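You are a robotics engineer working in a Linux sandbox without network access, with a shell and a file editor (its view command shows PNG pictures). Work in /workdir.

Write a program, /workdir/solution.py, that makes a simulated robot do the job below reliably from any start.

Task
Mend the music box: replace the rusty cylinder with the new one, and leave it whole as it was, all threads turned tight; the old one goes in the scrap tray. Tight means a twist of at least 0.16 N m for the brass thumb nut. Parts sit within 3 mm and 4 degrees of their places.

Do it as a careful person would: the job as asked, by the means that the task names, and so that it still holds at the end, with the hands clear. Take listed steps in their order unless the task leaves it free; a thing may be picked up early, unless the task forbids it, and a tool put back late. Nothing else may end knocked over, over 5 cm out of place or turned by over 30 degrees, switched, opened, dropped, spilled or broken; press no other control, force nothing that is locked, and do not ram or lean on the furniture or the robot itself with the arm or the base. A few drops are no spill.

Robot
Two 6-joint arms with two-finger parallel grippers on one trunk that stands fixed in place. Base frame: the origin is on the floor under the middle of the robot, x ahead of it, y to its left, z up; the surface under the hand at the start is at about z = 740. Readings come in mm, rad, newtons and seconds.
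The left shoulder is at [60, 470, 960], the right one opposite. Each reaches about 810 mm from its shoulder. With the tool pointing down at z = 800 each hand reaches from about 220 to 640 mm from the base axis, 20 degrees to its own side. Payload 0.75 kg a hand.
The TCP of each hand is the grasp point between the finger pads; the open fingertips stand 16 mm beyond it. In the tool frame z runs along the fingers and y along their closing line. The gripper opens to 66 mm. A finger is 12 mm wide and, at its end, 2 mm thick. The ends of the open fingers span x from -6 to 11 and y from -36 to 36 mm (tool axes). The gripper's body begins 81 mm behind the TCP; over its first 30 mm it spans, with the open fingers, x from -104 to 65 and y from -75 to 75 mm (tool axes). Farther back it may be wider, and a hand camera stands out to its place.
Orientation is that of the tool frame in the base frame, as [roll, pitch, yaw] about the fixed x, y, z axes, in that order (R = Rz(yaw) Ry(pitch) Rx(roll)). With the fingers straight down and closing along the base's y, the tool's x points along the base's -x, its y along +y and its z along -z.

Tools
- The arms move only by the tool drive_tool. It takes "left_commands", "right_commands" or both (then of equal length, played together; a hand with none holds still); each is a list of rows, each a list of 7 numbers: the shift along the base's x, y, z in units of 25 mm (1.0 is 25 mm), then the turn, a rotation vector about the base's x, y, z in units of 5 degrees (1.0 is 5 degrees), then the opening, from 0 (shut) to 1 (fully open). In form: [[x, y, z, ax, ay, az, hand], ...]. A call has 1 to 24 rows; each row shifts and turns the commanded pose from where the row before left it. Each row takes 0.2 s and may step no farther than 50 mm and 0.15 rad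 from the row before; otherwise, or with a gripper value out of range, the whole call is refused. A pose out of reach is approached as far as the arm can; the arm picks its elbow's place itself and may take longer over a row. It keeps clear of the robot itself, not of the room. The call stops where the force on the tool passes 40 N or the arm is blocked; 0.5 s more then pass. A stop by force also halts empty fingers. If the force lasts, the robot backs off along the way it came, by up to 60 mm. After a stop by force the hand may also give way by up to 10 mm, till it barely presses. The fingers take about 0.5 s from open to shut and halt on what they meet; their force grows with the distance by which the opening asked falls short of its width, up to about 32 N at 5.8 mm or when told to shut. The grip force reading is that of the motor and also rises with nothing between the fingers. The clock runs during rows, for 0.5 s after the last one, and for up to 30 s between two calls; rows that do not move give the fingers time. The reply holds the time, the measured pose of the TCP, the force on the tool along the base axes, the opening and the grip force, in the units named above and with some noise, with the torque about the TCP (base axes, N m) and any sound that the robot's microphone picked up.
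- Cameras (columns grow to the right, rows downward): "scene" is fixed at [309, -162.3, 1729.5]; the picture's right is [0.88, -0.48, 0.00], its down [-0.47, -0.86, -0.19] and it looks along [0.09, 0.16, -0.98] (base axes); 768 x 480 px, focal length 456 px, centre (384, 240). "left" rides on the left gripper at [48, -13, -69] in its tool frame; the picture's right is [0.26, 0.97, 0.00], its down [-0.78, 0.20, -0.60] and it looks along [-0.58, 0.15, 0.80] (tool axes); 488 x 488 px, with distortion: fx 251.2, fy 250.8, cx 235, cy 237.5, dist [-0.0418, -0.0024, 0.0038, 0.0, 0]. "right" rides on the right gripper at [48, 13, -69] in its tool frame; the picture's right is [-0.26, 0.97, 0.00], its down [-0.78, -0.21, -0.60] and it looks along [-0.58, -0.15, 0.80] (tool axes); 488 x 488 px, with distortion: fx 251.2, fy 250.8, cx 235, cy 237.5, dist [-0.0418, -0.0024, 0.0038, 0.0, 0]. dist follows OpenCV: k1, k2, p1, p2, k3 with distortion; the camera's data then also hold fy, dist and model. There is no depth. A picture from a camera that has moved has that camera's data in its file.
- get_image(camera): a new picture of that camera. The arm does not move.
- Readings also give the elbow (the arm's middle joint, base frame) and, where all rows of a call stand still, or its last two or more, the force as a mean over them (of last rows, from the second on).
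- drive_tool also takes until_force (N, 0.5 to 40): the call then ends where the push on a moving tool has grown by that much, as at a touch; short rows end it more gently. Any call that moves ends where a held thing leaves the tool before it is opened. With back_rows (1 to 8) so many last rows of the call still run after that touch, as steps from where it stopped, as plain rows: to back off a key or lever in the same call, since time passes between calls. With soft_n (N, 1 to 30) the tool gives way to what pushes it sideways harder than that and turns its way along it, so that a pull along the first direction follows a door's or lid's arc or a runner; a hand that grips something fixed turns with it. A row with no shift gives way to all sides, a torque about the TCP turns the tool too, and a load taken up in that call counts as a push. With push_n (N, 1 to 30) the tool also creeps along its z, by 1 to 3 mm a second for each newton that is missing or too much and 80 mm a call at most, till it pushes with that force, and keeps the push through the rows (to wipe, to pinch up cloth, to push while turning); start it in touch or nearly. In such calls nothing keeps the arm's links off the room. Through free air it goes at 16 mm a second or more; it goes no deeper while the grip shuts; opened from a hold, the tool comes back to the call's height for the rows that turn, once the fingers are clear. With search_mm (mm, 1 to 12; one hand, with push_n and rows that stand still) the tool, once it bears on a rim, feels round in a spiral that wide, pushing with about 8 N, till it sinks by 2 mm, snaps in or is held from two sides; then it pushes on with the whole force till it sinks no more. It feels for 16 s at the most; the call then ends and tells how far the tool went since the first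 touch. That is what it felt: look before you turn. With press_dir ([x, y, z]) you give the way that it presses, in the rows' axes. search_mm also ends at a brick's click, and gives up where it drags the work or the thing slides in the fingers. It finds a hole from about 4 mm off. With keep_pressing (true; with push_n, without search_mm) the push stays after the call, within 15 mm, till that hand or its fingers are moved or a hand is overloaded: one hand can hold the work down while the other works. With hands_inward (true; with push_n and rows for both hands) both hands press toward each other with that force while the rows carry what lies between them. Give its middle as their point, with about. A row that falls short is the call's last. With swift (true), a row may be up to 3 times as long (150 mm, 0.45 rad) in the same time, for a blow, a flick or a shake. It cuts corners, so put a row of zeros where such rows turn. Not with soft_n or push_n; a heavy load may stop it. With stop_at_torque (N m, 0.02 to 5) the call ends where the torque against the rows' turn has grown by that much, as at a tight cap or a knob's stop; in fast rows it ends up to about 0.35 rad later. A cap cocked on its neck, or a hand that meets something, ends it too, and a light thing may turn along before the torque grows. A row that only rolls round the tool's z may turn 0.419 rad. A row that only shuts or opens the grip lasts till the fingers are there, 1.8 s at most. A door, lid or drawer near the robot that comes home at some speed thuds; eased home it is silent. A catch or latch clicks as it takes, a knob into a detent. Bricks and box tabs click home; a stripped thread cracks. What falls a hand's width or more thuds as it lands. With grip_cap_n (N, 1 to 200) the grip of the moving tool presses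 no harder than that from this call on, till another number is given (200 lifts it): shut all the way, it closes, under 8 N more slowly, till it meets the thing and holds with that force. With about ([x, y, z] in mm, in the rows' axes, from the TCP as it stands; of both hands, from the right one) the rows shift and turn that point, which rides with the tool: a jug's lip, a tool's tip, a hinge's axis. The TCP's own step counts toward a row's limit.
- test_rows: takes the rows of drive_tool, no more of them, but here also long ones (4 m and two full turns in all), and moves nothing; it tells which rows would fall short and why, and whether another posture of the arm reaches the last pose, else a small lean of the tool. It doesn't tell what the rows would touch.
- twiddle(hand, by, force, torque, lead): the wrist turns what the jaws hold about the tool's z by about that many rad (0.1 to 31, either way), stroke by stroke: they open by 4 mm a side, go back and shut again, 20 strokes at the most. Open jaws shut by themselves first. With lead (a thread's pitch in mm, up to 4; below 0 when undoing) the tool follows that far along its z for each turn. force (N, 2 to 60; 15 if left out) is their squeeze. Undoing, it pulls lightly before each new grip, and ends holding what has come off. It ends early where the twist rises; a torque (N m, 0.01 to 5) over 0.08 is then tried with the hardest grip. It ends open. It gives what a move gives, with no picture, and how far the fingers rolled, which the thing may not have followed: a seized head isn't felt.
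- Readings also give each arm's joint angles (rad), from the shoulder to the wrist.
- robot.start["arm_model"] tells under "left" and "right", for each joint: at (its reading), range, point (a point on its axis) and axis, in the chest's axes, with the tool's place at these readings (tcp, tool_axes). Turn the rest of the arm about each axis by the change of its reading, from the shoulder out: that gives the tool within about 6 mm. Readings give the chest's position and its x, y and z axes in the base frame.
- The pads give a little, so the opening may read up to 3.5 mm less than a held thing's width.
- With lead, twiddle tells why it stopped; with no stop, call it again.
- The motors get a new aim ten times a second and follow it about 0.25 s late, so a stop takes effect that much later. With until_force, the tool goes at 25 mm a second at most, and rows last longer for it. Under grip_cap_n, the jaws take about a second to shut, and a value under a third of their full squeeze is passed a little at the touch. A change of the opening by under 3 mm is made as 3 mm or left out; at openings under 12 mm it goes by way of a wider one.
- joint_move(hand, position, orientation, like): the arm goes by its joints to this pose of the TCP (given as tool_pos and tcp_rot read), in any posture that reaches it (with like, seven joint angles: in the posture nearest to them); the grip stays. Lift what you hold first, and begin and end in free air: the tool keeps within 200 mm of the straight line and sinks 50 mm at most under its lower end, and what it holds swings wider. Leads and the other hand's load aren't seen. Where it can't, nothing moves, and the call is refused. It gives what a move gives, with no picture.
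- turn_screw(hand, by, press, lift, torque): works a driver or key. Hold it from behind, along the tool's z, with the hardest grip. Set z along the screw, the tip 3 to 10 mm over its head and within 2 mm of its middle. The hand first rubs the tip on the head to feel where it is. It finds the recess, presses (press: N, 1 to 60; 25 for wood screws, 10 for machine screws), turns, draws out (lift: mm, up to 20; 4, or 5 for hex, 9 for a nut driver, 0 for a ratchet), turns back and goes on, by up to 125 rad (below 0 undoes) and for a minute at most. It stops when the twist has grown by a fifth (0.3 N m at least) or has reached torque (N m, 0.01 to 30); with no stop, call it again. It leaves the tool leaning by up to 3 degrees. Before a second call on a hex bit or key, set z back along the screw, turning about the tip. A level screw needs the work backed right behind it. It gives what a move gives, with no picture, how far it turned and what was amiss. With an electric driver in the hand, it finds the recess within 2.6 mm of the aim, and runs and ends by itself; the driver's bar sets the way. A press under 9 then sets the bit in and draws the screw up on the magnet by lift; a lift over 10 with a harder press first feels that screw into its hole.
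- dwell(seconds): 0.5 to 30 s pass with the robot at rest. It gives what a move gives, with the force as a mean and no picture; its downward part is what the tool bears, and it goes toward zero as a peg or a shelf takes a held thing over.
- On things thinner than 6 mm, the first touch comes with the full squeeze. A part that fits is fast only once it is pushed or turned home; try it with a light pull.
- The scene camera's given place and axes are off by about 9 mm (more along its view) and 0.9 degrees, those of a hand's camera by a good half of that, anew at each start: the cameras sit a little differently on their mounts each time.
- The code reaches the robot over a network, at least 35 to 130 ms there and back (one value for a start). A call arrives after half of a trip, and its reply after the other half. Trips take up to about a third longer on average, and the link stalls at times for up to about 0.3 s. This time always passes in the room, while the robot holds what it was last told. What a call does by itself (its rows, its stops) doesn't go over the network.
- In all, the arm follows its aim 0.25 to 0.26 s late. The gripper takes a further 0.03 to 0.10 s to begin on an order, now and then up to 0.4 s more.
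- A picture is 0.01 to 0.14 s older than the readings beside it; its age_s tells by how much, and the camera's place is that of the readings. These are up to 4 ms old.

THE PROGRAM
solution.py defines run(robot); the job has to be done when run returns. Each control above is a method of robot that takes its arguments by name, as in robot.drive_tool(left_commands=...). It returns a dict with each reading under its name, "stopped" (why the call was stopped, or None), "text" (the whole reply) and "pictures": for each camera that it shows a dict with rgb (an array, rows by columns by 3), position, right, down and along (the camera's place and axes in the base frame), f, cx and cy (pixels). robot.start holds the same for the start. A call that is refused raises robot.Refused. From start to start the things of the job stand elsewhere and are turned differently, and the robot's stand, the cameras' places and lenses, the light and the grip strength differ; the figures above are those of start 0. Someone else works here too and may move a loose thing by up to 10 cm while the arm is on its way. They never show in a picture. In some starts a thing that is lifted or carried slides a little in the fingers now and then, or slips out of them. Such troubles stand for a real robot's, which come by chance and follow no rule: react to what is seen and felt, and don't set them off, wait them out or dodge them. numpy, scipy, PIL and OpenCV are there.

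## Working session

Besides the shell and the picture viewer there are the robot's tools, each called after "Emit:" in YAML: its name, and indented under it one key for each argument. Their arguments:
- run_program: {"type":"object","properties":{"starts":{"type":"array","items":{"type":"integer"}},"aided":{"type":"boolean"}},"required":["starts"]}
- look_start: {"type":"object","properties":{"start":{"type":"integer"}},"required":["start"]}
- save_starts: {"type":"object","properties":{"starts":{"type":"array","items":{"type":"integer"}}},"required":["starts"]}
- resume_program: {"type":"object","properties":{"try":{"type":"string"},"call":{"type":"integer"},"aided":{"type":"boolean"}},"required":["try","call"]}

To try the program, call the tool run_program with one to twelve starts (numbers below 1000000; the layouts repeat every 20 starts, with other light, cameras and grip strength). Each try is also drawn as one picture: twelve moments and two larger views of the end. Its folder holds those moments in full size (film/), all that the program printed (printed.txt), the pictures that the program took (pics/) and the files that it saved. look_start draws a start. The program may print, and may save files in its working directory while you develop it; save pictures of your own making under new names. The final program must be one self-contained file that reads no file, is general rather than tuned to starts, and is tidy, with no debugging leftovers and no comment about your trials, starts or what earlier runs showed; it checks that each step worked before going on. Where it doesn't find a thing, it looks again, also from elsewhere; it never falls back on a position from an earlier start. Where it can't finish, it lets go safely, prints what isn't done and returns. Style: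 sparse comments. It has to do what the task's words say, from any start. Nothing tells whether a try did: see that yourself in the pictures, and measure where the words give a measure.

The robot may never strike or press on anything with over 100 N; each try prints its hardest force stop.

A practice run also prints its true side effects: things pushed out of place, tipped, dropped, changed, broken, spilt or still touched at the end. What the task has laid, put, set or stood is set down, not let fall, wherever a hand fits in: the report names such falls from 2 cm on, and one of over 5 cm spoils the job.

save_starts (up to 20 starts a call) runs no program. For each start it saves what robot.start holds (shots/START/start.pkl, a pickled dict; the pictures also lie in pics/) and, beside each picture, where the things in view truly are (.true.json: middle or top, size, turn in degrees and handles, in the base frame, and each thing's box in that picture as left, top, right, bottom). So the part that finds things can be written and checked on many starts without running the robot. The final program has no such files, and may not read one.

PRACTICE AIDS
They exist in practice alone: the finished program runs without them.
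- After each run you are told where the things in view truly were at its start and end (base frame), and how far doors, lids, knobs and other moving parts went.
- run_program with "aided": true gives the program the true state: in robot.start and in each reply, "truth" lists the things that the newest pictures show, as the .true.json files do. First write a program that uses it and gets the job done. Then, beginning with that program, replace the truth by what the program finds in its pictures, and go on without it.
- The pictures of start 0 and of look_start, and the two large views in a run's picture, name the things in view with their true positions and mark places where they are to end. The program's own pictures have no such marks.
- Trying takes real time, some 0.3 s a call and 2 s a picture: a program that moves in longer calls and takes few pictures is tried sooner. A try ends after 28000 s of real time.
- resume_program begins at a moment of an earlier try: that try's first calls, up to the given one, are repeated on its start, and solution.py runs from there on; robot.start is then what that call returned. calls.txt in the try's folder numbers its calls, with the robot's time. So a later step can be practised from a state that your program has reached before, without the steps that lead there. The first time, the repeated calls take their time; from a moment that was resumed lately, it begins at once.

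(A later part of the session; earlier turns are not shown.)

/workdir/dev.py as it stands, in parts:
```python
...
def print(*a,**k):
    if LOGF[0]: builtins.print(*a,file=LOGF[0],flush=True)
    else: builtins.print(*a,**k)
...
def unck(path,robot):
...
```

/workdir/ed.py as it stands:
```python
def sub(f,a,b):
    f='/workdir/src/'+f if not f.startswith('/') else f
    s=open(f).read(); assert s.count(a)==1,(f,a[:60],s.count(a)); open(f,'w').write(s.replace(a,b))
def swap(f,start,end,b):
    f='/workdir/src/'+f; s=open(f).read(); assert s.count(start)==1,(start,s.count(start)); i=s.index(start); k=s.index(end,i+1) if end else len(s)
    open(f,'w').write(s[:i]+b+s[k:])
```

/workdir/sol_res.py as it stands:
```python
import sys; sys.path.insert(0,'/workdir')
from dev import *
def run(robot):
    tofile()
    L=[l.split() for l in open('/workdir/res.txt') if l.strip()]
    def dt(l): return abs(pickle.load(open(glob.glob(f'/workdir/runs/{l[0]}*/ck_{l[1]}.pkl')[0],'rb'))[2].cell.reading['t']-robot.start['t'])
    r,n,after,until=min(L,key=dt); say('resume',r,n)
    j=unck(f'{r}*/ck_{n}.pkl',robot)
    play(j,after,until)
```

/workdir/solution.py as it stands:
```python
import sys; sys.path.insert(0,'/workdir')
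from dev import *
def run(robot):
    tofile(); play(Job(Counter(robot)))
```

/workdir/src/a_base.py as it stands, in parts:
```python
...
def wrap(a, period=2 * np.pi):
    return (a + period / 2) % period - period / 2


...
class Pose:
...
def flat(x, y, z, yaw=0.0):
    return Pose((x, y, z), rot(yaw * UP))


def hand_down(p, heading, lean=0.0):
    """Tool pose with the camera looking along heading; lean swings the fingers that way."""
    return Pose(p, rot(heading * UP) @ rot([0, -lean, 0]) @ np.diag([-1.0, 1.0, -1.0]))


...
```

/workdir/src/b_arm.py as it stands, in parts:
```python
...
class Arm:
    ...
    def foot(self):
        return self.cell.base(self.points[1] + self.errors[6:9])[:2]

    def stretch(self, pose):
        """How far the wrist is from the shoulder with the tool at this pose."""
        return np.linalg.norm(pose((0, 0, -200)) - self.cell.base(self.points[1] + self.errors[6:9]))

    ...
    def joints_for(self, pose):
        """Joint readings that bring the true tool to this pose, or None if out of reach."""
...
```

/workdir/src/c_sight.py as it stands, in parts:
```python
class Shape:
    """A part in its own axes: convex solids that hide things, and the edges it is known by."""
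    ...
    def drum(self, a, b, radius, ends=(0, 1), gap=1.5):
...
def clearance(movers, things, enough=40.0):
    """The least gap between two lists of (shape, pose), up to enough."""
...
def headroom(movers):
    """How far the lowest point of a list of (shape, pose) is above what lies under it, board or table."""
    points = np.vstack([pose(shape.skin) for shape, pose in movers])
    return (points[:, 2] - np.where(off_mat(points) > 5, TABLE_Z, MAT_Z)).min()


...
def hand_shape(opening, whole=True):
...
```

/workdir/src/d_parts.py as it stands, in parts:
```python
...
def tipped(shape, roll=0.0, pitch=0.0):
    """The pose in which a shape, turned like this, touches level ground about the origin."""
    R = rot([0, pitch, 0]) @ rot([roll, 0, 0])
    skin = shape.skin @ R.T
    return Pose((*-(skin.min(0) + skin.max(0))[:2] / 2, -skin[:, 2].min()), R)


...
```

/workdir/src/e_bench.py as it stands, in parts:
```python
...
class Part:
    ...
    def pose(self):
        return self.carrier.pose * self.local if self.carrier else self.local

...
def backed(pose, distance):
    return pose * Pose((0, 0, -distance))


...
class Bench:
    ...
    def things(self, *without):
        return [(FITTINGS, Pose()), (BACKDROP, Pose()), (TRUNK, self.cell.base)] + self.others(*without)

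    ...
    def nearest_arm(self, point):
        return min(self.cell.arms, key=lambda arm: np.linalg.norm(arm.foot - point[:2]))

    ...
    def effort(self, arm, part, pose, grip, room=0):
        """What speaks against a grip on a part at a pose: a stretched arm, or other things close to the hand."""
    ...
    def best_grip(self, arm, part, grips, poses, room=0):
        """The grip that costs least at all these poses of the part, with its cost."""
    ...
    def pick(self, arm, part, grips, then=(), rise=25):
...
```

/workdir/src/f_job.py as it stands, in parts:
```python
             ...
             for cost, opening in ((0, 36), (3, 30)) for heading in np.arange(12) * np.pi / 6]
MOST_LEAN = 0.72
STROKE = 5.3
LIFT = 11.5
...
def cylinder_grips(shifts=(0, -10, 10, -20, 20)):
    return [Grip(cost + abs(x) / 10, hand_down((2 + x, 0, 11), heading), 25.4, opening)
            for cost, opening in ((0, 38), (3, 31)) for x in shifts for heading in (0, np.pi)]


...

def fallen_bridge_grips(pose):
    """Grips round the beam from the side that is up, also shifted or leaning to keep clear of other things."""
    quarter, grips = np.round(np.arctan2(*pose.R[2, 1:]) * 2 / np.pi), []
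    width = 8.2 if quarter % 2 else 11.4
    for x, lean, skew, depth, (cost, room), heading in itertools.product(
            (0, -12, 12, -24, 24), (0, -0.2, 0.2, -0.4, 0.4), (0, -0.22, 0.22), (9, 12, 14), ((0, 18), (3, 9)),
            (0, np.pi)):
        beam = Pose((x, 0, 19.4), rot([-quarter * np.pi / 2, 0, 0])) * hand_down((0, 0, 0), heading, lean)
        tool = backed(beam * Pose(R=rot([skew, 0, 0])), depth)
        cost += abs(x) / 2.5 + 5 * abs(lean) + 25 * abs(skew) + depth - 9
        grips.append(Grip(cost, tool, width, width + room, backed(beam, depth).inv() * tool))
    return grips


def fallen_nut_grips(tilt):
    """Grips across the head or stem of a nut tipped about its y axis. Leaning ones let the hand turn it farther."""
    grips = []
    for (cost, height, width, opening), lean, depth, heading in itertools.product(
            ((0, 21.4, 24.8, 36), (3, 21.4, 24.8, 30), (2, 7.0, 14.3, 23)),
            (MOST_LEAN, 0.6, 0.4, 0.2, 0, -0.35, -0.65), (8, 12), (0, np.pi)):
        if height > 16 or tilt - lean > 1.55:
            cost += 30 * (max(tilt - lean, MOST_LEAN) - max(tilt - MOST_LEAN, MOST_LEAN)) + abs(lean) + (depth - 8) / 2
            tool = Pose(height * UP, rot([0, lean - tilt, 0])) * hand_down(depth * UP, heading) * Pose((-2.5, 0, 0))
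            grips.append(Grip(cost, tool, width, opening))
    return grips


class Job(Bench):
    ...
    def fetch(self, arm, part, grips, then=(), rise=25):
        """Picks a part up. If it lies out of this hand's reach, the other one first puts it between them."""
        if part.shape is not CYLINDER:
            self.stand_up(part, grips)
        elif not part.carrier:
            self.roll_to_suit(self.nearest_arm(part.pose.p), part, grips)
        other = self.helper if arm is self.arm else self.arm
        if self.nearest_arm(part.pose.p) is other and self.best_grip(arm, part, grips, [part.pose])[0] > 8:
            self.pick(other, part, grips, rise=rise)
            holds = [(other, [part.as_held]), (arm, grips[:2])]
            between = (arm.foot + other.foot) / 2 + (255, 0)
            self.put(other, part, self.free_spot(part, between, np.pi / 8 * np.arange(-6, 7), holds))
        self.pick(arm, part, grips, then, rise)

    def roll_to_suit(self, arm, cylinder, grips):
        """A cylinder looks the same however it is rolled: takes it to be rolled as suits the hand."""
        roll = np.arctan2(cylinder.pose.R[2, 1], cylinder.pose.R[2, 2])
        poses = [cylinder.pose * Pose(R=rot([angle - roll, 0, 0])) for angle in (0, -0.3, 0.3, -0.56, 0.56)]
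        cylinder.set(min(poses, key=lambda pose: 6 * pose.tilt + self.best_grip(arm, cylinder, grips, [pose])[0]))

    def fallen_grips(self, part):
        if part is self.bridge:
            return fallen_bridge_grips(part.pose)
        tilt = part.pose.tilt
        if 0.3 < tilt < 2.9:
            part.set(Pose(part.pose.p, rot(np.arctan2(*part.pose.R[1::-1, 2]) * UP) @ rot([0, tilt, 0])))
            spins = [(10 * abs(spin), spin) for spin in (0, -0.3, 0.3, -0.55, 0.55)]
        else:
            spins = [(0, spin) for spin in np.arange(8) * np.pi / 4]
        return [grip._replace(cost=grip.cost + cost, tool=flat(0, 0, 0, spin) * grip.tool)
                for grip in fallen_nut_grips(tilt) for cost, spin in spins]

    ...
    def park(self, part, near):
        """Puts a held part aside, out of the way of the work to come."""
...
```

```bash
cd /workdir && cat src/c_sight.py && cat droptest.py | head -60
```

```text
class Shape:
    """A part in its own axes: convex solids that hide things, and the edges it is known by."""

    def __init__(self):
        self.solids, self.points, self.tangents, self.flanks = [], [], [], []
        self.skin = np.zeros((0, 3))

    def solid(self, corners):
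        hull = ConvexHull(corners)
        self.solids.append(np.unique(hull.equations.round(6), axis=0))
        pairs = {tuple(sorted(pair)) for face in hull.simplices for pair in itertools.combinations(face, 2)}
        skin = np.vstack([self.skin] + [np.linspace(a, b, int(np.linalg.norm(b - a) / 5) + 2)
                                        for a, b in hull.points[np.array(sorted(pairs))]])
        self.skin = skin[np.unique(np.round(skin / 2.5), axis=0, return_index=True)[1]]
        return self

    def box(self, xs, ys, zs):
        return self.solid(list(itertools.product(xs, ys, zs)))

    def line(self, a, b, gap=2.0):
        a, b = np.array(a, float), np.array(b, float)
        n = max(int(np.linalg.norm(b - a) / gap), 2)
        self.points += list(a + (b - a) * ((np.arange(n) + 0.5) / n)[:, None])
        self.tangents += [unit(b - a)] * n
        return self

    def frame(self, xs, ys, z, cut=0.5, gap=2.0):
        for x in xs:
            self.line((x, ys[0] + cut, z), (x, ys[1] - cut, z), gap)
        for y in ys:
            self.line((xs[0] + cut, y, z), (xs[1] - cut, y, z), gap)
        return self

    def block(self, xs, ys, zs, gap=2.0, foot=False):
        self.box(xs, ys, zs).frame(xs, ys, zs[1], gap=gap)
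        for x, y in itertools.product(xs, ys):
            self.line((x, y, zs[0] + 0.5), (x, y, zs[1] - 0.5), gap)
        return self.frame(xs, ys, zs[0], gap=gap) if foot else self

    def ring(self, centre, radius, axis=2, gap=1.5):
        out = spokes(axis, max(int(2 * np.pi * radius / gap), 12))
        self.points += list(centre + radius * out)
        self.tangents += list(np.cross(np.eye(3)[axis], out))
        return self

    def drum(self, a, b, radius, ends=(0, 1), gap=1.5):
        a, b = np.array(a, float), np.array(b, float)
        axis = np.abs(b - a).argmax()
        self.solid(np.vstack([a + radius * spokes(axis, 16), b + radius * spokes(axis, 16)]))
        self.flanks.append((a, b, radius, gap))
        for end in ends:
            self.ring((a, b)[end], radius, axis, gap)
        return self

    def edges(self, eye):
        """Edge points and their directions, as seen from eye."""
        flanks = Shape()
        for a, b, radius, gap in self.flanks:
            axis = unit(b - a)
            out = eye - a - axis * ((eye - a) @ axis)
            k = radius / max(np.linalg.norm(out), 1e-6)
            for side in (1, -1) if k < 0.9 else ():
                d = radius * (k * unit(out) + side * np.sqrt(1 - k * k) * np.cross(axis, unit(out)))
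                flanks.line(a + d, b + d, gap)
        return np.array(self.points + flanks.points), np.array(self.tangents + flanks.tangents)

    def hides(self, points, eye, margin=-0.25):
        hidden = np.zeros(len(points), bool)
        for faces in self.solids:
            start = points @ faces[:, :3].T + faces[:, 3] - margin
            rate = (eye - points) @ faces[:, :3].T
            t = -start / np.where(np.abs(rate) < 1e-9, 1e-9, rate)
            hidden |= np.where(rate <= -1e-9, t, 0).max(1) < np.minimum(np.where(rate > -1e-9, t, 1).min(1), 1)
        return hidden

    def distance(self, points):
        """At most the distance from each point to the shape; below zero inside it."""
        starts = np.cumsum([0] + [len(faces) for faces in self.solids[:-1]])
        faces = np.vstack(self.solids)
        return np.maximum.reduceat(points @ faces[:, :3].T + faces[:, 3], starts, axis=1).min(1)


def clearance(movers, things, enough=40.0):
    """The least gap between two lists of (shape, pose), up to enough."""
    least = enough
    for pair in itertools.product(movers, things):
        for (a, at), (b, where) in (pair, pair[::-1]):
            points = (where.inv() * at)(a.skin)
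            points = points[np.all((points > b.skin.min(0) - enough) & (points < b.skin.max(0) + enough), axis=1)]
            if len(points):
                least = min(least, b.distance(points).min())
    return least


def headroom(movers):
    """How far the lowest point of a list of (shape, pose) is above what lies under it, board or table."""
    points = np.vstack([pose(shape.skin) for shape, pose in movers])
    return (points[:, 2] - np.where(off_mat(points) > 5, TABLE_Z, MAT_Z)).min()


def spokes(axis, n):
    a = 2 * np.pi * np.arange(n) / n
    return np.roll(np.c_[np.zeros(n), np.cos(a), np.sin(a)], axis, 1)


@functools.lru_cache(None)
def hand_shape(opening, whole=True):
    shape = Shape()
    for corners in finger_corners(opening):
        shape.solid(corners)
    if whole:
        shape.box((-104, 65), (-75, 75), (-81, -180)).box((25, 75), (-38, 38), (-52, -81))
    return shape


class Sighting:
    """The visible edges of a part in one view, with the picture's contrast across each."""

    def __init__(self, view, shape, pose, others, reach):
        eye = view.pose.p
        points, tangents = shape.edges(pose.inv()(eye))
        world = pose(points)
        uv = view.project(world)
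        keep = view.contains(uv, 4) & (unit(world - eye) @ view.pose.R[:, 2] > 0.45)
        keep[keep] = ~shape.hides(points[keep], pose.inv()(eye))
        fingers = (hand_shape(round(view.opening), False), view.tool, 0.3)
        for other, where, margin in [(s, p, -0.25) for s, p in others] + [fingers]:
            keep[keep] = ~other.hides(where.inv()(world[keep]), where.inv()(eye), margin)
        self.view, self.points, self.uv = view, points[keep], uv[keep]
        along = view.project(pose(self.points + 0.1 * tangents[keep])) - self.uv
        self.normals = unit(along[:, ::-1] * [-1, 1])
        self.steps = np.arange(-reach, reach + 0.01, 0.5)
        self.contrast = np.zeros((len(self.points), len(self.steps)))
        if len(self.points):
            across = self.uv[:, None] + np.arange(-reach - 1.5, reach + 1.51, 0.5)[:, None] * self.normals[:, None]
            profile = sum(view.sample(across + k * unit(along)[:, None]) for k in (-1.5, 0, 1.5)) / 3
            step = (profile[:, 6:] + profile[:, 5:-1] + profile[:, 4:-2]
                    - profile[:, :-6] - profile[:, 1:-5] - profile[:, 2:-4]) / 3
            across = across[:, 3:-3]
            self.contrast = np.linalg.norm(step, axis=2) / view.sample(across, view.light) * view.contains(across, 1)

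    def offsets(self, pose):
        return ((self.view.project(pose(self.points)) - self.uv) * self.normals).sum(1)

    def slopes(self, pose):
        at = self.offsets(pose)
        return np.stack([(self.offsets(pose.moved(d * 1e-3)) - at) * 1e3 for d in np.eye(6)], 1)

    def peaks(self):
        c = self.contrast
        left, mid, right = c[:, :-2], c[:, 1:-1], c[:, 2:]
        is_peak = (mid > left) & (mid >= right) & (mid > 0.06)
        where = self.steps[1:-1] + 0.25 * (left - right) / np.minimum(left - 2 * mid + right, -1e-6)
        return where, is_peak * mid / (mid + 0.15)


class Fit:
    """A part's pose as matched to its edges in some views, with how well it matches."""

    def __init__(self, views, shape, guess, spread, others=(), frame=None):
        """spread: how far the guess may be off along and about the axes of frame (by default its own)."""
        frame, spread = frame or guess, np.array(spread, float)
        basis = np.kron(np.eye(2), frame.R)
        basis[:3, 3:] = np.cross(frame.R.T, guess.p - frame.p).T
        basis = (basis * spread)[:, spread > 0]
        self.pose, self.share, self.count = guess, 0.0, 0
        x = self.search(views, shape, others, basis)
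        for widths in ((2.0, 1.5, 1.2), (1.0, 0.8, 0.8)):
            self.pose = guess.moved(basis @ x)
            seen = [Sighting(view, shape, self.pose, others, 4) for view in views]
            where, strength = [np.vstack(a) for a in zip(*[s.peaks() for s in seen])]
            J, x0 = np.vstack([s.slopes(self.pose) for s in seen]) @ basis, x.copy()
            for width in np.repeat(widths, 3):
                e = where - (J @ (x - x0))[:, None]
                w = strength * np.exp(-0.5 * (e / width) ** 2)
                w /= w.sum(1, keepdims=True) + 0.25
                info = J.T @ (J * w.sum(1)[:, None]) + np.eye(len(x))
                x = x + np.linalg.solve(info, J.T @ (w * e).sum(1) - x)
        self.pose = guess.moved(basis @ x)
        hits = (strength * np.exp(-0.5 * (e / 0.8) ** 2)).max(1, initial=0)
        self.count, self.share = len(e), hits.sum() / max(len(e), 10)
        self.guess, self.basis, self.spread, self.x, self.info = guess, basis, spread, x, info

    def temper(self, drift):
        """Weighs the match against a guess that is good to drift, unless the part has plainly moved."""
        prior = np.diag((np.array(drift)[self.spread > 0] / self.spread[self.spread > 0]) ** 2)
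        surprise = np.linalg.solve(prior + 25 * np.linalg.inv(self.info), self.x)
        if self.x @ surprise < 12:
            self.pose = self.guess.moved(self.basis @ prior @ surprise)
        return self

    def search(self, views, shape, others, basis):
        """Tries poses all over the spread, closing in on the best."""
        seen = [Sighting(view, shape, self.pose, others, 1) for view in views]
        J = np.vstack([s.slopes(self.pose) for s in seen]) @ basis
        n = basis.shape[1]
        if len(J) < 10:
            return np.zeros(n)
        reach = int(np.clip(1.5 * np.linalg.norm(J, axis=1).max(), 4, 60))
        contrast = np.vstack([Sighting(view, shape, self.pose, others, reach).contrast for view in views])
        every = max(len(J) // 250, 1)
        contrast, J = (contrast / (contrast + 0.2))[::every].astype(np.float32), J[::every]
        rng, rows = np.random.default_rng(0), np.arange(len(J))
        xs = np.vstack([np.zeros(n), rng.uniform(-1.2, 1.2, (1500, n))])
        for size in (0.25, 0.12, 0.06, 0.03, 0):
            blurred = cv2.GaussianBlur(contrast, (0, 0), max(size * reach / 2, 1.0), sigmaY=0.01)
            index = np.clip(np.round(2 * (xs @ J.T + reach)).astype(int), 0, 4 * reach)
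            score = blurred[rows, index].mean(1) - 0.01 * (xs ** 2).sum(1)
            best = xs[np.argsort(-score)[:20]]
            xs = np.vstack([best, (best + size * rng.normal(size=(30, 20, n)) * 0.7).reshape(-1, n)])
        return best[0]


def edge_map(views, xs, ys, z, others):
    """Seen from above at one level: how strong an edge is for each of eight directions."""
    X, Y = np.meshgrid(xs, ys, indexing='ij')
    points = np.dstack([X, Y, np.full_like(X, z)])
    total, weight = np.zeros((8,) + X.shape, np.float32), np.zeros(X.shape, np.float32)
    for view in views:
        uv = view.project(points)
        rays = unit(points - view.pose.p)
        seen = view.sees(uv) & (rays @ view.pose.R[:, 2] > 0.45) & (rays[..., 2] < -0.4)
        for other, where in others:
            if where(other.skin)[:, 2].max() > z:
                seen[seen] = ~other.hides(where.inv()(points[seen]), where.inv()(view.pose.p), 1.0)
        image, light = view.sample(uv), view.sample(uv, view.light)
        bare = cv2.erode(is_blue(image).astype(np.uint8), np.ones((3, 3), np.uint8)) > 0
        gx, gy = cv2.Sobel(image, -1, 0, 1) / 4, cv2.Sobel(image, -1, 1, 0) / 4
        r = np.array([np.linalg.norm(gx * np.cos(a) + gy * np.sin(a), axis=2) for a in np.arange(8) * np.pi / 8])
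        r = np.maximum(r - 1.5 * np.roll(r, 4, 0), 0) / light * ~bare
        total += np.array([cv2.dilate(m, np.ones((2, 2), np.uint8)) for m in r / (r + 0.12)]) * seen
        weight += seen
    return np.array([cv2.GaussianBlur(m, (0, 0), 0.8) for m in (total + 0.001) / (weight + 0.01)])


def scan(views, shape, rests, low, high, symmetry, others, cell=2):
    """Likely poses between two corners on the mat, the best first, of a part that lies like one of rests."""
    pad = int(max(np.linalg.norm(rest(shape.skin)[:, :2], axis=1).max() for rest in rests) / cell) + 2
    xs, ys = [np.arange(a - pad * cell, b + pad * cell, 2.0) for a, b in zip(low, high)]
    n, found = cell // 2, []
    nx, ny = len(xs[::n]) - 2 * pad, len(ys[::n]) - 2 * pad

    @functools.cache
    def edges_at(z):
        maps = [cv2.dilate(m, np.ones((n, n)), anchor=(0, 0)) for m in edge_map(views, xs, ys, z, others)]
        return (255 * np.array(maps)[:, ::n, ::n]).astype(np.uint16)

    for rest in rests:
        eye, up = rest.inv()(rest.p + 1e4 * UP), rest.R.T @ UP
        points, tangents = shape.edges(eye)
        keep = (np.abs(tangents @ up) < 0.6) & ~shape.hides(points, eye) & (shape.distance(points + 3 * up) > 0.3)
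        every = max(keep.sum() // 90, 1)
        points, tangents = rest(points[keep][::every]), tangents[keep][::every] @ rest.R.T
        maps = [edges_at(z) for z in 1.5 * cell * np.round(points[:, 2] / cell / 1.5)]
        period = symmetry if abs(up[2]) > 0.99 else 2 * np.pi
        yaws = np.linspace(0, period, max(int(period * pad / 2.5), 1), endpoint=False)
        scores = np.zeros((len(yaws), nx, ny), np.uint16)
        for score, yaw in zip(scores, yaws):
            index = pad + np.round(points @ rot(yaw * UP).T / cell).astype(int)
            bins = np.round((np.arctan2(tangents[:, 1], tangents[:, 0]) + yaw) * 8 / np.pi + 4).astype(int) % 8
            for (i, j, _), level, direction in zip(index, maps, bins):
                score += level[direction, i:i + nx, j:j + ny]
        for _ in range(6 if symmetry else 3):
            k, i, j = np.unravel_index(scores.argmax(), scores.shape)
            pose = flat(xs[n * (i + pad)], ys[n * (j + pad)], 0, yaws[k]) * rest
            found.append((scores[k, i, j] / len(points), pose))
            near = np.abs(wrap(yaws - yaws[k], period or 1)) < max(0.3, 8 / pad)
            scores[near, max(i - 5, 0):i + 6, max(j - 5, 0):j + 6] = 0
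    return [pose for _, pose in sorted(found, key=lambda item: -item[0])]
from dev import *
def drop(j,part,grips,where,speed=None):
    """where: part pose at release"""
    arm=j.arm
    def go():
        if not j.held(arm): j.fetch(arm,part,grips())
        j.travel(arm,where()*part.local.inv())
    try: go()
    except Failed as e: say('  real mishap',e); j.attempt(go)
    arm.set_grip(66); part.set(part.pose); part.lost=True; arm.grip=0.9
    n=j.cell.robot.n; say('--- drop',part.name,part.pose.p,'call',n); ck('drop%d'%n,j)
    first=[]
    def step():
        if not first: first.append(1); say('  found',part.pose(part.middle),'tilt %.0f'%np.degrees(part.pose.tilt),'after',j.cell.robot.n-n)
        try: j.fetch(arm,part,grips())
        except Exception as e: print(traceback.format_exc()); say('  mishap',repr(e)); raise
    j.attempt(step)
    say('  held again after',j.cell.robot.n-n,'in hand',deg((arm.pose.inv()*part.pose).minus(Pose()))[:3])
```

```bash
cd /workdir && cat > t52.py <<'E'
from dev import *
class R: start={}; Refused=Exception
j=unck('070_start459/ck_mishap3.pkl',R)
b=j.bridge; print(b.pose.p,np.degrees(b.pose.yaw),np.degrees(b.pose.tilt)); print('in case', (j.case.pose.inv()*b.pose).p, np.degrees(wrap(b.pose.yaw-j.case.pose.yaw)))
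for arm in j.cell.arms:
    gs=j.fallen_grips(b)
    res=sorted(((g.cost+j.effort(arm,b,b.pose,g),g.cost,i) for i,g in enumerate(gs)))
    for c,c0,i in res[:8]:
        g=gs[i]; tool=b.pose*g.tool; hand=[(hand_shape(round(g.opening)),tool)]
        print(arm.name,'%.1f %.1f'%(c,c0),tool.p,tool.R[:,2],g.opening,'gap %.1f head %.1f stretch %.0f'%(clearance(hand,j.things(b),8),headroom(hand),arm.stretch(tool)),arm.joints_for(tool))
E
python3 t52.py
```

```text
[-63.48 234.35 769.5 ] -90.33852841325913 180.0
in case [ 19.37 -83.77  23.5 ] 3.9399014745027796
left 158.4 12.8 [-63.41 246.35 764.1 ] [ 0.  0. -1.] 20.4 gap -8.1 head 2.1 stretch 375 [0.71 0.47 1.99 0.08 0.66 2.31]
left 165.0 12.8 [-63.41 246.35 764.1 ] [ 0.  0. -1.] 20.4 gap -8.4 head 2.1 stretch 375 [ 0.71  0.47  1.99  0.07  0.66 -0.83]
left 166.4 9.8 [-63.41 246.35 764.1 ] [ 0.  0. -1.] 29.4 gap -8.6 head 2.1 stretch 375 [0.71 0.47 1.99 0.08 0.66 2.31]
left 167.8 6.0 [-63.46 237.14 763.82] [-0.   -0.2  -0.98] 29.4 gap -8.9 head 1.7 stretch 356 [0.64 0.44 2.08 0.4  0.51 1.97]
left 169.7 19.6 [-63.65 204.9  762.99] [ 0.    0.39 -0.92] 20.4 gap -8.3 head 1.5 stretch 464 [ 0.9   0.71  1.59 -0.19  1.17 -0.5 ]
left 169.8 17.6 [-63.34 258.35 764.1 ] [ 0.  0. -1.] 20.4 gap -8.4 head 2.1 stretch 367 [0.68 0.46 2.03 0.08 0.64 2.28]
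left 169.8 17.6 [-63.34 258.35 764.1 ] [ 0.  0. -1.] 20.4 gap -8.4 head 2.1 stretch 367 [ 0.68  0.46  2.03  0.07  0.65 -0.86]
left 170.8 9.0 [-63.46 237.14 763.82] [-0.   -0.2  -0.98] 20.4 gap -8.9 head 1.7 stretch 356 [0.64 0.44 2.08 0.4  0.51 1.97]
right inf 0.0 [-63.48 234.35 759.1 ] [ 0.  0. -1.] 29.4 gap -9.9 head -2.9 stretch 732 None
right inf 0.0 [-63.48 234.35 759.1 ] [ 0.  0. -1.] 29.4 gap -11.4 head -2.9 stretch 732 None
right inf 1.0 [-63.47 236.14 758.92] [-0.   -0.2  -0.98] 29.4 gap -11.8 head -3.2 stretch 770 None
right inf 1.0 [-63.49 232.57 758.92] [ 0.    0.2  -0.98] 29.4 gap -10.5 head -3.2 stretch 694 None
right inf 1.0 [-63.49 232.57 758.92] [ 0.    0.2  -0.98] 29.4 gap -9.4 head -4.5 stretch 694 None
right inf 1.0 [-63.47 236.14 758.92] [-0.   -0.2  -0.98] 29.4 gap -11.3 head -4.5 stretch 770 None
right inf 2.0 [-63.46 237.86 758.39] [-0.   -0.39 -0.92] 29.4 gap -11.6 head -3.1 stretch 808 None
right inf 2.0 [-63.5  230.85 758.39] [ 0.    0.39 -0.92] 29.4 gap -10.7 head -3.1 stretch 658 None
```

```bash
cd /workdir && cat slips.py | head -30; ls runs | cut -c1-3 | uniq -c | tail -32 | tr '\n' ' '; echo; grep -h "FAILED" runs/0[4-7]*/log.txt -H | cut -c6-150
```

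```text
import glob,re,numpy as np
np.set_printoptions(precision=0,suppress=True)
n=0;tot=0
for f in sorted(glob.glob('runs/*/log.txt')):
    L=open(f).read().split('\n')
    full=any('checkpoint survey' in l for l in L)
    tot+=full
    for i,l in enumerate(L):
        m=re.match(r"! mishap in (\w+) Failed\('the (.*) has slipped",l)
        if not m: continue
        cs=[x for x in L[max(i-60,0):i] if re.match(r'  c\d+ ',x)][-2:]
        P=[np.array(re.search(r'p +(\S+) +(\S+) +(\S+) tilt',c).groups(),float) for c in cs]
        ctx=[x for x in L[max(i-60,0):i] if x.startswith(' > ')][-2:]
        fo=next((x for x in L[i:] if x.startswith('! found') or x.startswith('FAILED')),'')
        row=re.search(r'n(\d+) .*stopped in row (\d+)',cs[-1])
        print(f[5:18],'F' if full else 'r',m[1],m[2][:8],'from',P[0],'at',P[-1],row.groups() if row else '',[c.split()[1] for c in ctx],fo[8:60])
print(tot)
      1 033       1 034       1 035       8 036       6 037      12 038       8 039       4 040      12 041       1 042       1 043       1 044       1 045       1 046       1 047       1 048       1 049       1 050       8 051       1 052       1 053       1 054       1 055      12 056      12 063       1 064       1 065      12 066       1 067       1 068      12 069      12 070 
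041_start411/log.txt:FAILED in bridge Failed('the bridge is not to be found') call 710
043_start240/log.txt:FAILED in bridge Failed('the left hand cannot reach [144. 331. 785.]') call 599
048_start241/log.txt:FAILED in nut1 Failed('the left hand does not get round the thumb nut') call 362
051_start256/log.txt:FAILED in nut1 Failed('row 1 steps farther than a row can; nothing moved') call 537
051_start257/log.txt:FAILED in open Failed('the cover is not to be found') call 422
051_start259/log.txt:FAILED in on0 Failed('there is no room to put the thumb nut down') call 960
051_start260/log.txt:FAILED in new Failed('the new cylinder is not to be found') call 845
056_start427/log.txt:FAILED in survey Failed('the left hand does not find the craft board') call 90
066_start435/log.txt:FAILED in nut1 Failed('something is in the way of the thumb nut') call 409
066_start436/log.txt:FAILED in scrap Failed('the rusty cylinder is not to be found') call 657
070_start459/log.txt:FAILED in bridge Failed('the left hand does not get round the bridge') call 415
```

```bash
cd /workdir && for f in runs/0[5-7]*/log.txt; do grep -h -A400 "has slipped from the fingers') call" $f | grep -m1 "^! found" | sed "s|^|${f:5:13} |"; done | cut -c1-110
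```

```text
051_start253/ ! found new cylinder [-126.59  -49.05  760.  ] tilt 1
051_start254/ ! found rusty cylinder [-12.64 -94.43 760.  ] tilt 1
051_start255/ ! found rusty cylinder [ -7.18 158.03 814.3 ] tilt 32
051_start256/ ! found thumb nut [-27.19 382.41 759.45] tilt 180
051_start258/ ! found cover [ 29.65 388.93 791.75] tilt 0
051_start259/ ! found bridge [117.64 237.47 757.85] tilt 0
051_start260/ ! found cover [ 11.02 305.69 811.47] tilt 24
053_start259/ ! found thumb nut [-124.38  151.75  759.45] tilt 0
056_start426/ ! found cover [ 30.44 177.24 830.75] tilt 0
056_start431/ ! found bridge [114.97 261.63 755.  ] tilt 108
063_start1004 ! found cover [ 22.17 371.48 791.75] tilt 0
063_start1021 ! found bridge [ 71.34 304.89 755.  ] tilt 108
066_start434/ ! found thumb nut [-12.52 316.09 757.47] tilt 71
066_start435/ ! found thumb nut [-73.97 346.31 759.45] tilt 0
066_start437/ ! found rusty cylinder [-108.28   11.65  760.  ] tilt 1
066_start440/ ! found rusty cylinder [  4.64 168.44 814.3 ] tilt 32
069_start444/ ! found thumb nut [ -4.77 282.59 757.47] tilt 71
069_start447/ ! found cover [ 21.27 540.77 785.75] tilt 0
069_start450/ ! found thumb nut [ 98.09 204.73 759.45] tilt 0
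069_start453/ ! found cover [ 31.57 191.86 830.75] tilt 0
070_start459/ ! found bridge [-63.48 234.35 757.65] tilt 180
070_start465/ ! found new cylinder [-66.8   12.75 760.  ] tilt 1
```

```bash
cd /workdir && cp -r src src_bak070 && cat > t53.py <<'E'
from dev import *
import sys
class R: start={}; Refused=Exception
j=unck('070_start459/ck_mishap3.pkl',R)
for n in j.nuts: n.lost=True
case=j.case.pose
which=sys.argv[1]
def cost(part):
    if part.shape is CYLINDER:
        j.roll_to_suit(j.arm,part,cylinder_grips()); return j.best_grip(j.arm,part,cylinder_grips(),[part.pose])
    return j.best_grip(j.arm,part,j.fallen_grips(part),[part.pose])
if which=='b':
    part=j.bridge; rests=[('up',Pose(),0),('side',tipped(BRIDGE,1.883),0),('side2',tipped(BRIDGE,-1.883),0),('down',tipped(BRIDGE,np.pi),0)]
elif which=='n':
    j.bridge.lost=True; part=j.nuts[0]; rests=[('up',NUT_RESTS[0],0),('down',NUT_RESTS[3],0)]+[('side%d'%k,NUT_RESTS[1],k*np.pi/4) for k in range(8)]
else:
    j.bridge.lost=True; part=j.new; rests=[('lie',LYING,0),('lie',LYING,np.pi)]
for name,rest,yaw in rests:
  for side in (-1,1):
    out=[]
    for gap in (0.5,4,8,12,18,25,35,50):
        p=flat(0,0,0,yaw)*rest; ys=p(part.shape.skin)[:,1]
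        y=side*(59.6+gap)-(ys.min() if side>0 else ys.max())
        part.set(case*flat(10,y,0)*p); c,g=cost(part); out.append('%4.0f%s'%(min(c,999),'*' if g.width>40 else ' '))
    print('%-6s %s'%(name,'near' if side<0 else 'far '),*out,flush=True)
E
(python3 t53.py b > v/b.txt & python3 t53.py n > v/n.txt & python3 t53.py c > v/c.txt; wait); cat v/b.txt; echo; cat v/n.txt; echo; cat v/c.txt; nproc
```

```text
up     near   97    39    13    11     7     6     6     2 
up     far    97    39    16    12     8     6     0     2 
side   near   29    14    12    12    13    13    12    12 
side   far   296   257   223   214   197   153    18    14 
side2  near  296   257   209   188   157   129   113    65 
side2  far    14    15    15    13    12    12    16   184 
down   near  211   179   173   154   149   146   145     8 
down   far   211   202   199   199   104    11     8    11 

up     near    0     0     0     0     0     0     0     0 
up     far     0     0     0     0     0     0     0     0 
down   near    3     3     3     3     3     3     5     7 
down   far    16    17    15    13    18    16    10    18 
side0  near  108    48    19    19    18    16    14     7 
side0  far   165   113    54    29    25    28    11    20 
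side1  near   41    26    24    22    18    15    15    12 
side1  far    26    22    16    13    12    15    15    49 
side2  near   29    18    15    12    12    13    15    14 
side2  far    10    10    10    11    12    13    15    24 
side3  near   33    26    24    24    18    15    15    15 
side3  far    18    11    15    11    10    15    15    25 
side4  near  109    50    31    26    21    21    19     7 
side4  far   111    62    54    28    15     9     7    28 
side5  near   19    17    15    15    11     9     9     9 
side5  far    40    29    26    22    21    16    13    14 
side6  near    1     1     1     1     1     1     1     6 
side6  far    30    18    15    11    10    10    12    10 
side7  near   11     6     4     3     1     4     4     4 
side7  far    33    33    29    20    17    16    15    16 

lie    near  114    54     7     3     2     2     2     2 
lie    far   116    57    10     7     7     9     0    35 
lie    near  115    55     8     4     3     3     3     2 
lie    far   116    56     9     6     6     9     0    38 
2
```

```bash
cd /workdir && cat ed.py && python3 - <<'E'
from ed import *
sub('src/f_job.py','''    """Grips round the beam from the side that is up, also shifted or leaning to keep clear of other things."""
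    quarter, grips = np.round(np.arctan2(*pose.R[2, 1:]) * 2 / np.pi), []
    width = 8.2 if quarter % 2 else 11.4
    for x, lean, skew, depth, (cost, room), heading in itertools.product(
            (0, -12, 12, -24, 24), (0, -0.2, 0.2, -0.4, 0.4), (0, -0.22, 0.22), (9, 12, 14), ((0, 18), (3, 9)),
            (0, np.pi)):
        beam = Pose((x, 0, 19.4), rot([-quarter * np.pi / 2, 0, 0])) * hand_down((0, 0, 0), heading, lean)
        tool = backed(beam * Pose(R=rot([skew, 0, 0])), depth)
        cost += abs(x) / 2.5 + 5 * abs(lean) + 25 * abs(skew) + depth - 9
        grips.append(Grip(cost, tool, width, width + room, backed(beam, depth).inv() * tool))
    return grips
''','''    """Grips from the side that is up: across the beam or, where a wall is too near for that, along a foot."""
    quarter, grips = np.round(np.arctan2(*pose.R[2, 1:]) * 2 / np.pi), []
    width, up = 8.2 if quarter % 2 else 11.4, rot([-quarter * np.pi / 2, 0, 0])
    for x, lean, skew, depth, (cost, room), heading in itertools.product(
            (0, -12, 12, -24, 24), (0, -0.2, 0.2, -0.4, 0.4), (0, -0.22, 0.22) + (-0.44, 0.44) * (quarter == 0).item(),
            (9, 12, 14), ((0, 18), (3, 9)), (0, np.pi)):
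        beam = Pose((x, 0, 19.4), up) * hand_down((0, 0, 0), heading, lean)
        tool = backed(beam * Pose(R=rot([skew, 0, 0])), depth)
        cost += abs(x) / 2.5 + 5 * abs(lean) + 25 * abs(skew) + depth - 9
        grips.append(Grip(cost, tool, width, width + room, backed(beam, depth).inv() * tool))
    for x, lean, depth, heading in itertools.product(
            (-70.5, 70.5) if quarter else (), (0, -0.22, 0.22, -0.44, 0.44), (10, 14), (-np.pi / 2, np.pi / 2)):
        tool = Pose((x, 0, 3.0), up) * hand_down((0, 0, 0), heading, lean) * Pose((-3.5, 0, -depth))
        grips.append(Grip(8 + 5 * abs(lean) + depth, tool, 46.8, 58))
    return grips
''')
E
python3 t53.py b
```

```text
def sub(f,a,b):
    f='/workdir/src/'+f if not f.startswith('/') else f
    s=open(f).read(); assert s.count(a)==1,(f,a[:60],s.count(a)); open(f,'w').write(s.replace(a,b))
def swap(f,start,end,b):
    f='/workdir/src/'+f; s=open(f).read(); assert s.count(start)==1,(start,s.count(start)); i=s.index(start); k=s.index(end,i+1) if end else len(s)
    open(f,'w').write(s[:i]+b+s[k:])
up     near   97    39    13    11     7     6     6     2 
up     far    97    39    16    12     8     6     0     2 
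side   near   29    14    12    12    13    13    12    12 
side   far   296   257   223   214   197   153    18    14 
side2  near  296   257   209   188   157   129   113    65 
side2  far    14    15    15    13    12    12    16   184 
down   near  211   179   173   154   149   146   145     8 
down   far   211   202   199   199   104    11     8    11 Traceback (most recent call last):
  File "<stdin>", line 2, in <module>
  File "/workdir/ed.py", line 3, in sub
    s=open(f).read(); assert s.count(a)==1,(f,a[:60],s.count(a)); open(f,'w').write(s.replace(a,b))
      ~~~~^^^
FileNotFoundError: [Errno 2] No such file or directory: '/workdir/src/src/f_job.py'
```

```bash
cd /workdir && python3 - <<'E'
from ed import *
swap('f_job.py','def fallen_bridge_grips','def fallen_nut_grips','''def fallen_bridge_grips(pose):
    """Grips from the side that is up: across the beam or, where a wall is too near for that, along a foot."""
    quarter, grips = np.round(np.arctan2(*pose.R[2, 1:]) * 2 / np.pi), []
    width, up = 8.2 if quarter % 2 else 11.4, rot([-quarter * np.pi / 2, 0, 0])
    skews = (0, -0.22, 0.22) if quarter else (0, -0.22, 0.22, -0.44, 0.44)
    for x, lean, skew, depth, (cost, room), heading in itertools.product(
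            (0, -12, 12, -24, 24), (0, -0.2, 0.2, -0.4, 0.4), skews, (9, 12, 14), ((0, 18), (3, 9)), (0, np.pi)):
        beam = Pose((x, 0, 19.4), up) * hand_down((0, 0, 0), heading, lean)
        tool = backed(beam * Pose(R=rot([skew, 0, 0])), depth)
        cost += abs(x) / 2.5 + 5 * abs(lean) + 25 * abs(skew) + depth - 9
        grips.append(Grip(cost, tool, width, width + room, backed(beam, depth).inv() * tool))
    for x, lean, depth, heading in itertools.product(
            (-70.5, 70.5) if quarter else (), (0, -0.22, 0.22, -0.44, 0.44), (10, 14), (-np.pi / 2, np.pi / 2)):
        tool = Pose((x, 0, 3.0), up) * hand_down((0, 0, 0), heading, lean) * Pose((-3.5, 0, -depth))
        grips.append(Grip(8 + 5 * abs(lean) + depth, tool, 46.8, 58))
    return grips


''')
E
python3 t53.py b
```

```text
up     near   32    19    13    11     7     6     6     2 
up     far    35    22    16    12     8     6     0     2 
side   near   26*   14    12    12    13    13    12    12 
side   far    19*   19*   19*   19*   19*   19*   18    14 
side2  near   19*   19*   19*   19*   19*   19*   19*   19*
side2  far    14    15    15    13    12    12    16    20*
down   near   19*   18*   18*   18*   18*   18*   18*    8 
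down   far    19*   18*   18*   18*   18*   11     8    11 
```

```bash
cd /workdir && python3 - <<'E'
from ed import *
sub('f_job.py','''MOST_LEAN = 0.72
''','''AXLE_GRIPS = [Grip(0, hand_down((x, 0, 10), heading), 5.6, 18)
              for x, heading in ((51, np.pi), (55.5, 0), (-53, 0), (-57.5, np.pi))]
MOST_LEAN = 0.72
''')
sub('f_job.py','''        elif not part.carrier:
            self.roll_to_suit(self.nearest_arm(part.pose.p), part, grips)
''','''        elif not part.carrier:
            self.unhem(part, grips)
''')
swap('f_job.py','    def roll_to_suit','    def fallen_grips','''    def roll_to_suit(self, arm, cylinder, grips):
        """A cylinder looks the same however it is rolled: takes it to be rolled as suits the hand. Tells the cost."""
        roll = np.arctan2(cylinder.pose.R[2, 1], cylinder.pose.R[2, 2])
        poses = [cylinder.pose * Pose(R=rot([angle - roll, 0, 0])) for angle in (0, -0.3, 0.3, -0.56, 0.56)]
        costs = [6 * pose.tilt + self.best_grip(arm, cylinder, grips, [pose])[0] for pose in poses]
        cylinder.set(poses[np.argmin(costs)])
        return min(costs)

    def unhem(self, cylinder, grips):
        """If a cylinder lies hard against something, takes it into the open by its axle."""
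        arm = self.nearest_arm(cylinder.pose.p)
        if self.roll_to_suit(arm, cylinder, AXLE_GRIPS) + 35 < self.roll_to_suit(arm, cylinder, grips):
            self.roll_to_suit(arm, cylinder, AXLE_GRIPS)
            self.pick(arm, cylinder, AXLE_GRIPS)
            self.park(cylinder, cylinder.pose.p)

''')
E
sed -i 's/j.roll_to_suit(j.arm,part,cylinder_grips()); return j.best_grip(j.arm,part,cylinder_grips(),\[part.pose\])/j.roll_to_suit(j.arm,part,AXLE_GRIPS); return j.best_grip(j.arm,part,AXLE_GRIPS,[part.pose])/' t53.py; python3 t53.py c
python3 - <<'E'
from dev import *
for g in AXLE_GRIPS: print(clearance([(hand_shape(6),g.tool)],[(Shape().drum((-33.2, 0, 0), (43.2, 0, 0), 12.9).drum((-45, 0, 0), (-39.8, 0, 0), 15.7),Pose())]), g.tool([(-2,0,16),(9,0,16)])[:,0])
E
grep -n checkpoint runs/070_start459/log.txt; cp sol_res.py solution.py; echo "070_start459 mishap2 nut1 bridge2" > res.txt
```

```text
lie    near    2     2     1     1     0     0     0     0 
lie    far    29     5     2     1     1     1     0     4 
lie    near    2     2     1     1     0     0     0     0 
lie    far    21     7     2     2     2     0     0     3 
1.6684082439295036 [49. 60.]
0.7285714285714278 [57.5 46.5]
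1.279359582146764 [-51. -62.]
0.551597550758613 [-59.5 -48.5]
168:== checkpoint survey call 40 t 65.2
215:== checkpoint open call 70 t 106.7
283:== checkpoint slid call 118 t 148.3
457:== checkpoint nut0 call 237 t 307.8
661:== checkpoint nut1 call 386 t 499.2
716:== checkpoint mishap1 call 403 t 526.6
864:== checkpoint mishap2 call 415 t 554.3
893:== checkpoint mishap3 call 415 t 554.3
922:== checkpoint mishap4 call 415 t 554.3
951:== checkpoint mishap5 call 415 t 554.3
980:== checkpoint mishap6 call 415 t 554.3
1018:== checkpoint fail call 415 t 554.3
```

Emit:
resume_program:
  try: "070_start459"
  call: 415
  aided: true

```text
start 459: the program ran to its end; ended at 1486 s after 533 calls; force stops 3, the hardest at 66 N; side effects: none; picture: runs/071_start459/film.png
truly, at the start (base frame, mm): walnut music box case middle [487.0, 146.0, 788.0], turned -94.0 degrees; new cylinder middle [334.0, -258.0, 767.0], turned -89.0 degrees; steel bridge middle [500.0, 156.0, 830.0], turned -94.0 degrees; glazed cover middle [488.0, 157.0, 832.0], turned -94.0 degrees; brass thumb nut middle [505.0, 238.0, 836.0], turned -94.0 degrees; brass thumb nut middle [494.0, 74.0, 836.0], turned -94.0 degrees; rusty cylinder middle [500.0, 156.0, 815.0], turned -94.0 degrees; scrap tray top [500.0, -278.0, 750.0], turned -89.0 degrees; blue craft board middle [411.0, -17.0, 755.0], turned -89.0 degrees; scrap tray middle [500.0, -278.0, 759.0], turned -89.0 degrees; music box leaflet middle [753.0, -19.0, 873.0], turned -99.0 degrees
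truly, at the end (base frame, mm): walnut music box case middle [428.0, 211.0, 788.0], turned -94.0 degrees; new cylinder middle [334.0, -258.0, 767.0], turned -89.0 degrees; steel bridge middle [283.0, 35.0, 755.0], turned 74.0 degrees; glazed cover middle [432.0, 496.0, 787.0], turned -2.0 degrees; brass thumb nut middle [305.0, 305.0, 759.0], turned 65.0 degrees; rusty cylinder middle [441.0, 220.0, 815.0], turned -94.0 degrees; scrap tray top [500.0, -277.0, 750.0], turned -89.0 degrees; scrap tray middle [500.0, -277.0, 759.0], turned -89.0 degrees; blue craft board middle [411.0, -16.0, 755.0], turned -89.0 degrees
resume 070_start459 mishap2
! mishap in bridge Failed('the bridge has slipped from the fingers') call 431
! mishap in bridge Failed('the fallen bridge does not stand up') call 730
! mishap in bridge Failed('the left hand was stopped on its way') call 884
! mishap in bridge Failed('the bridge has slipped from the fingers') call 944
FAILED in bridge Failed('the bridge has slipped from the fingers') call 944
```

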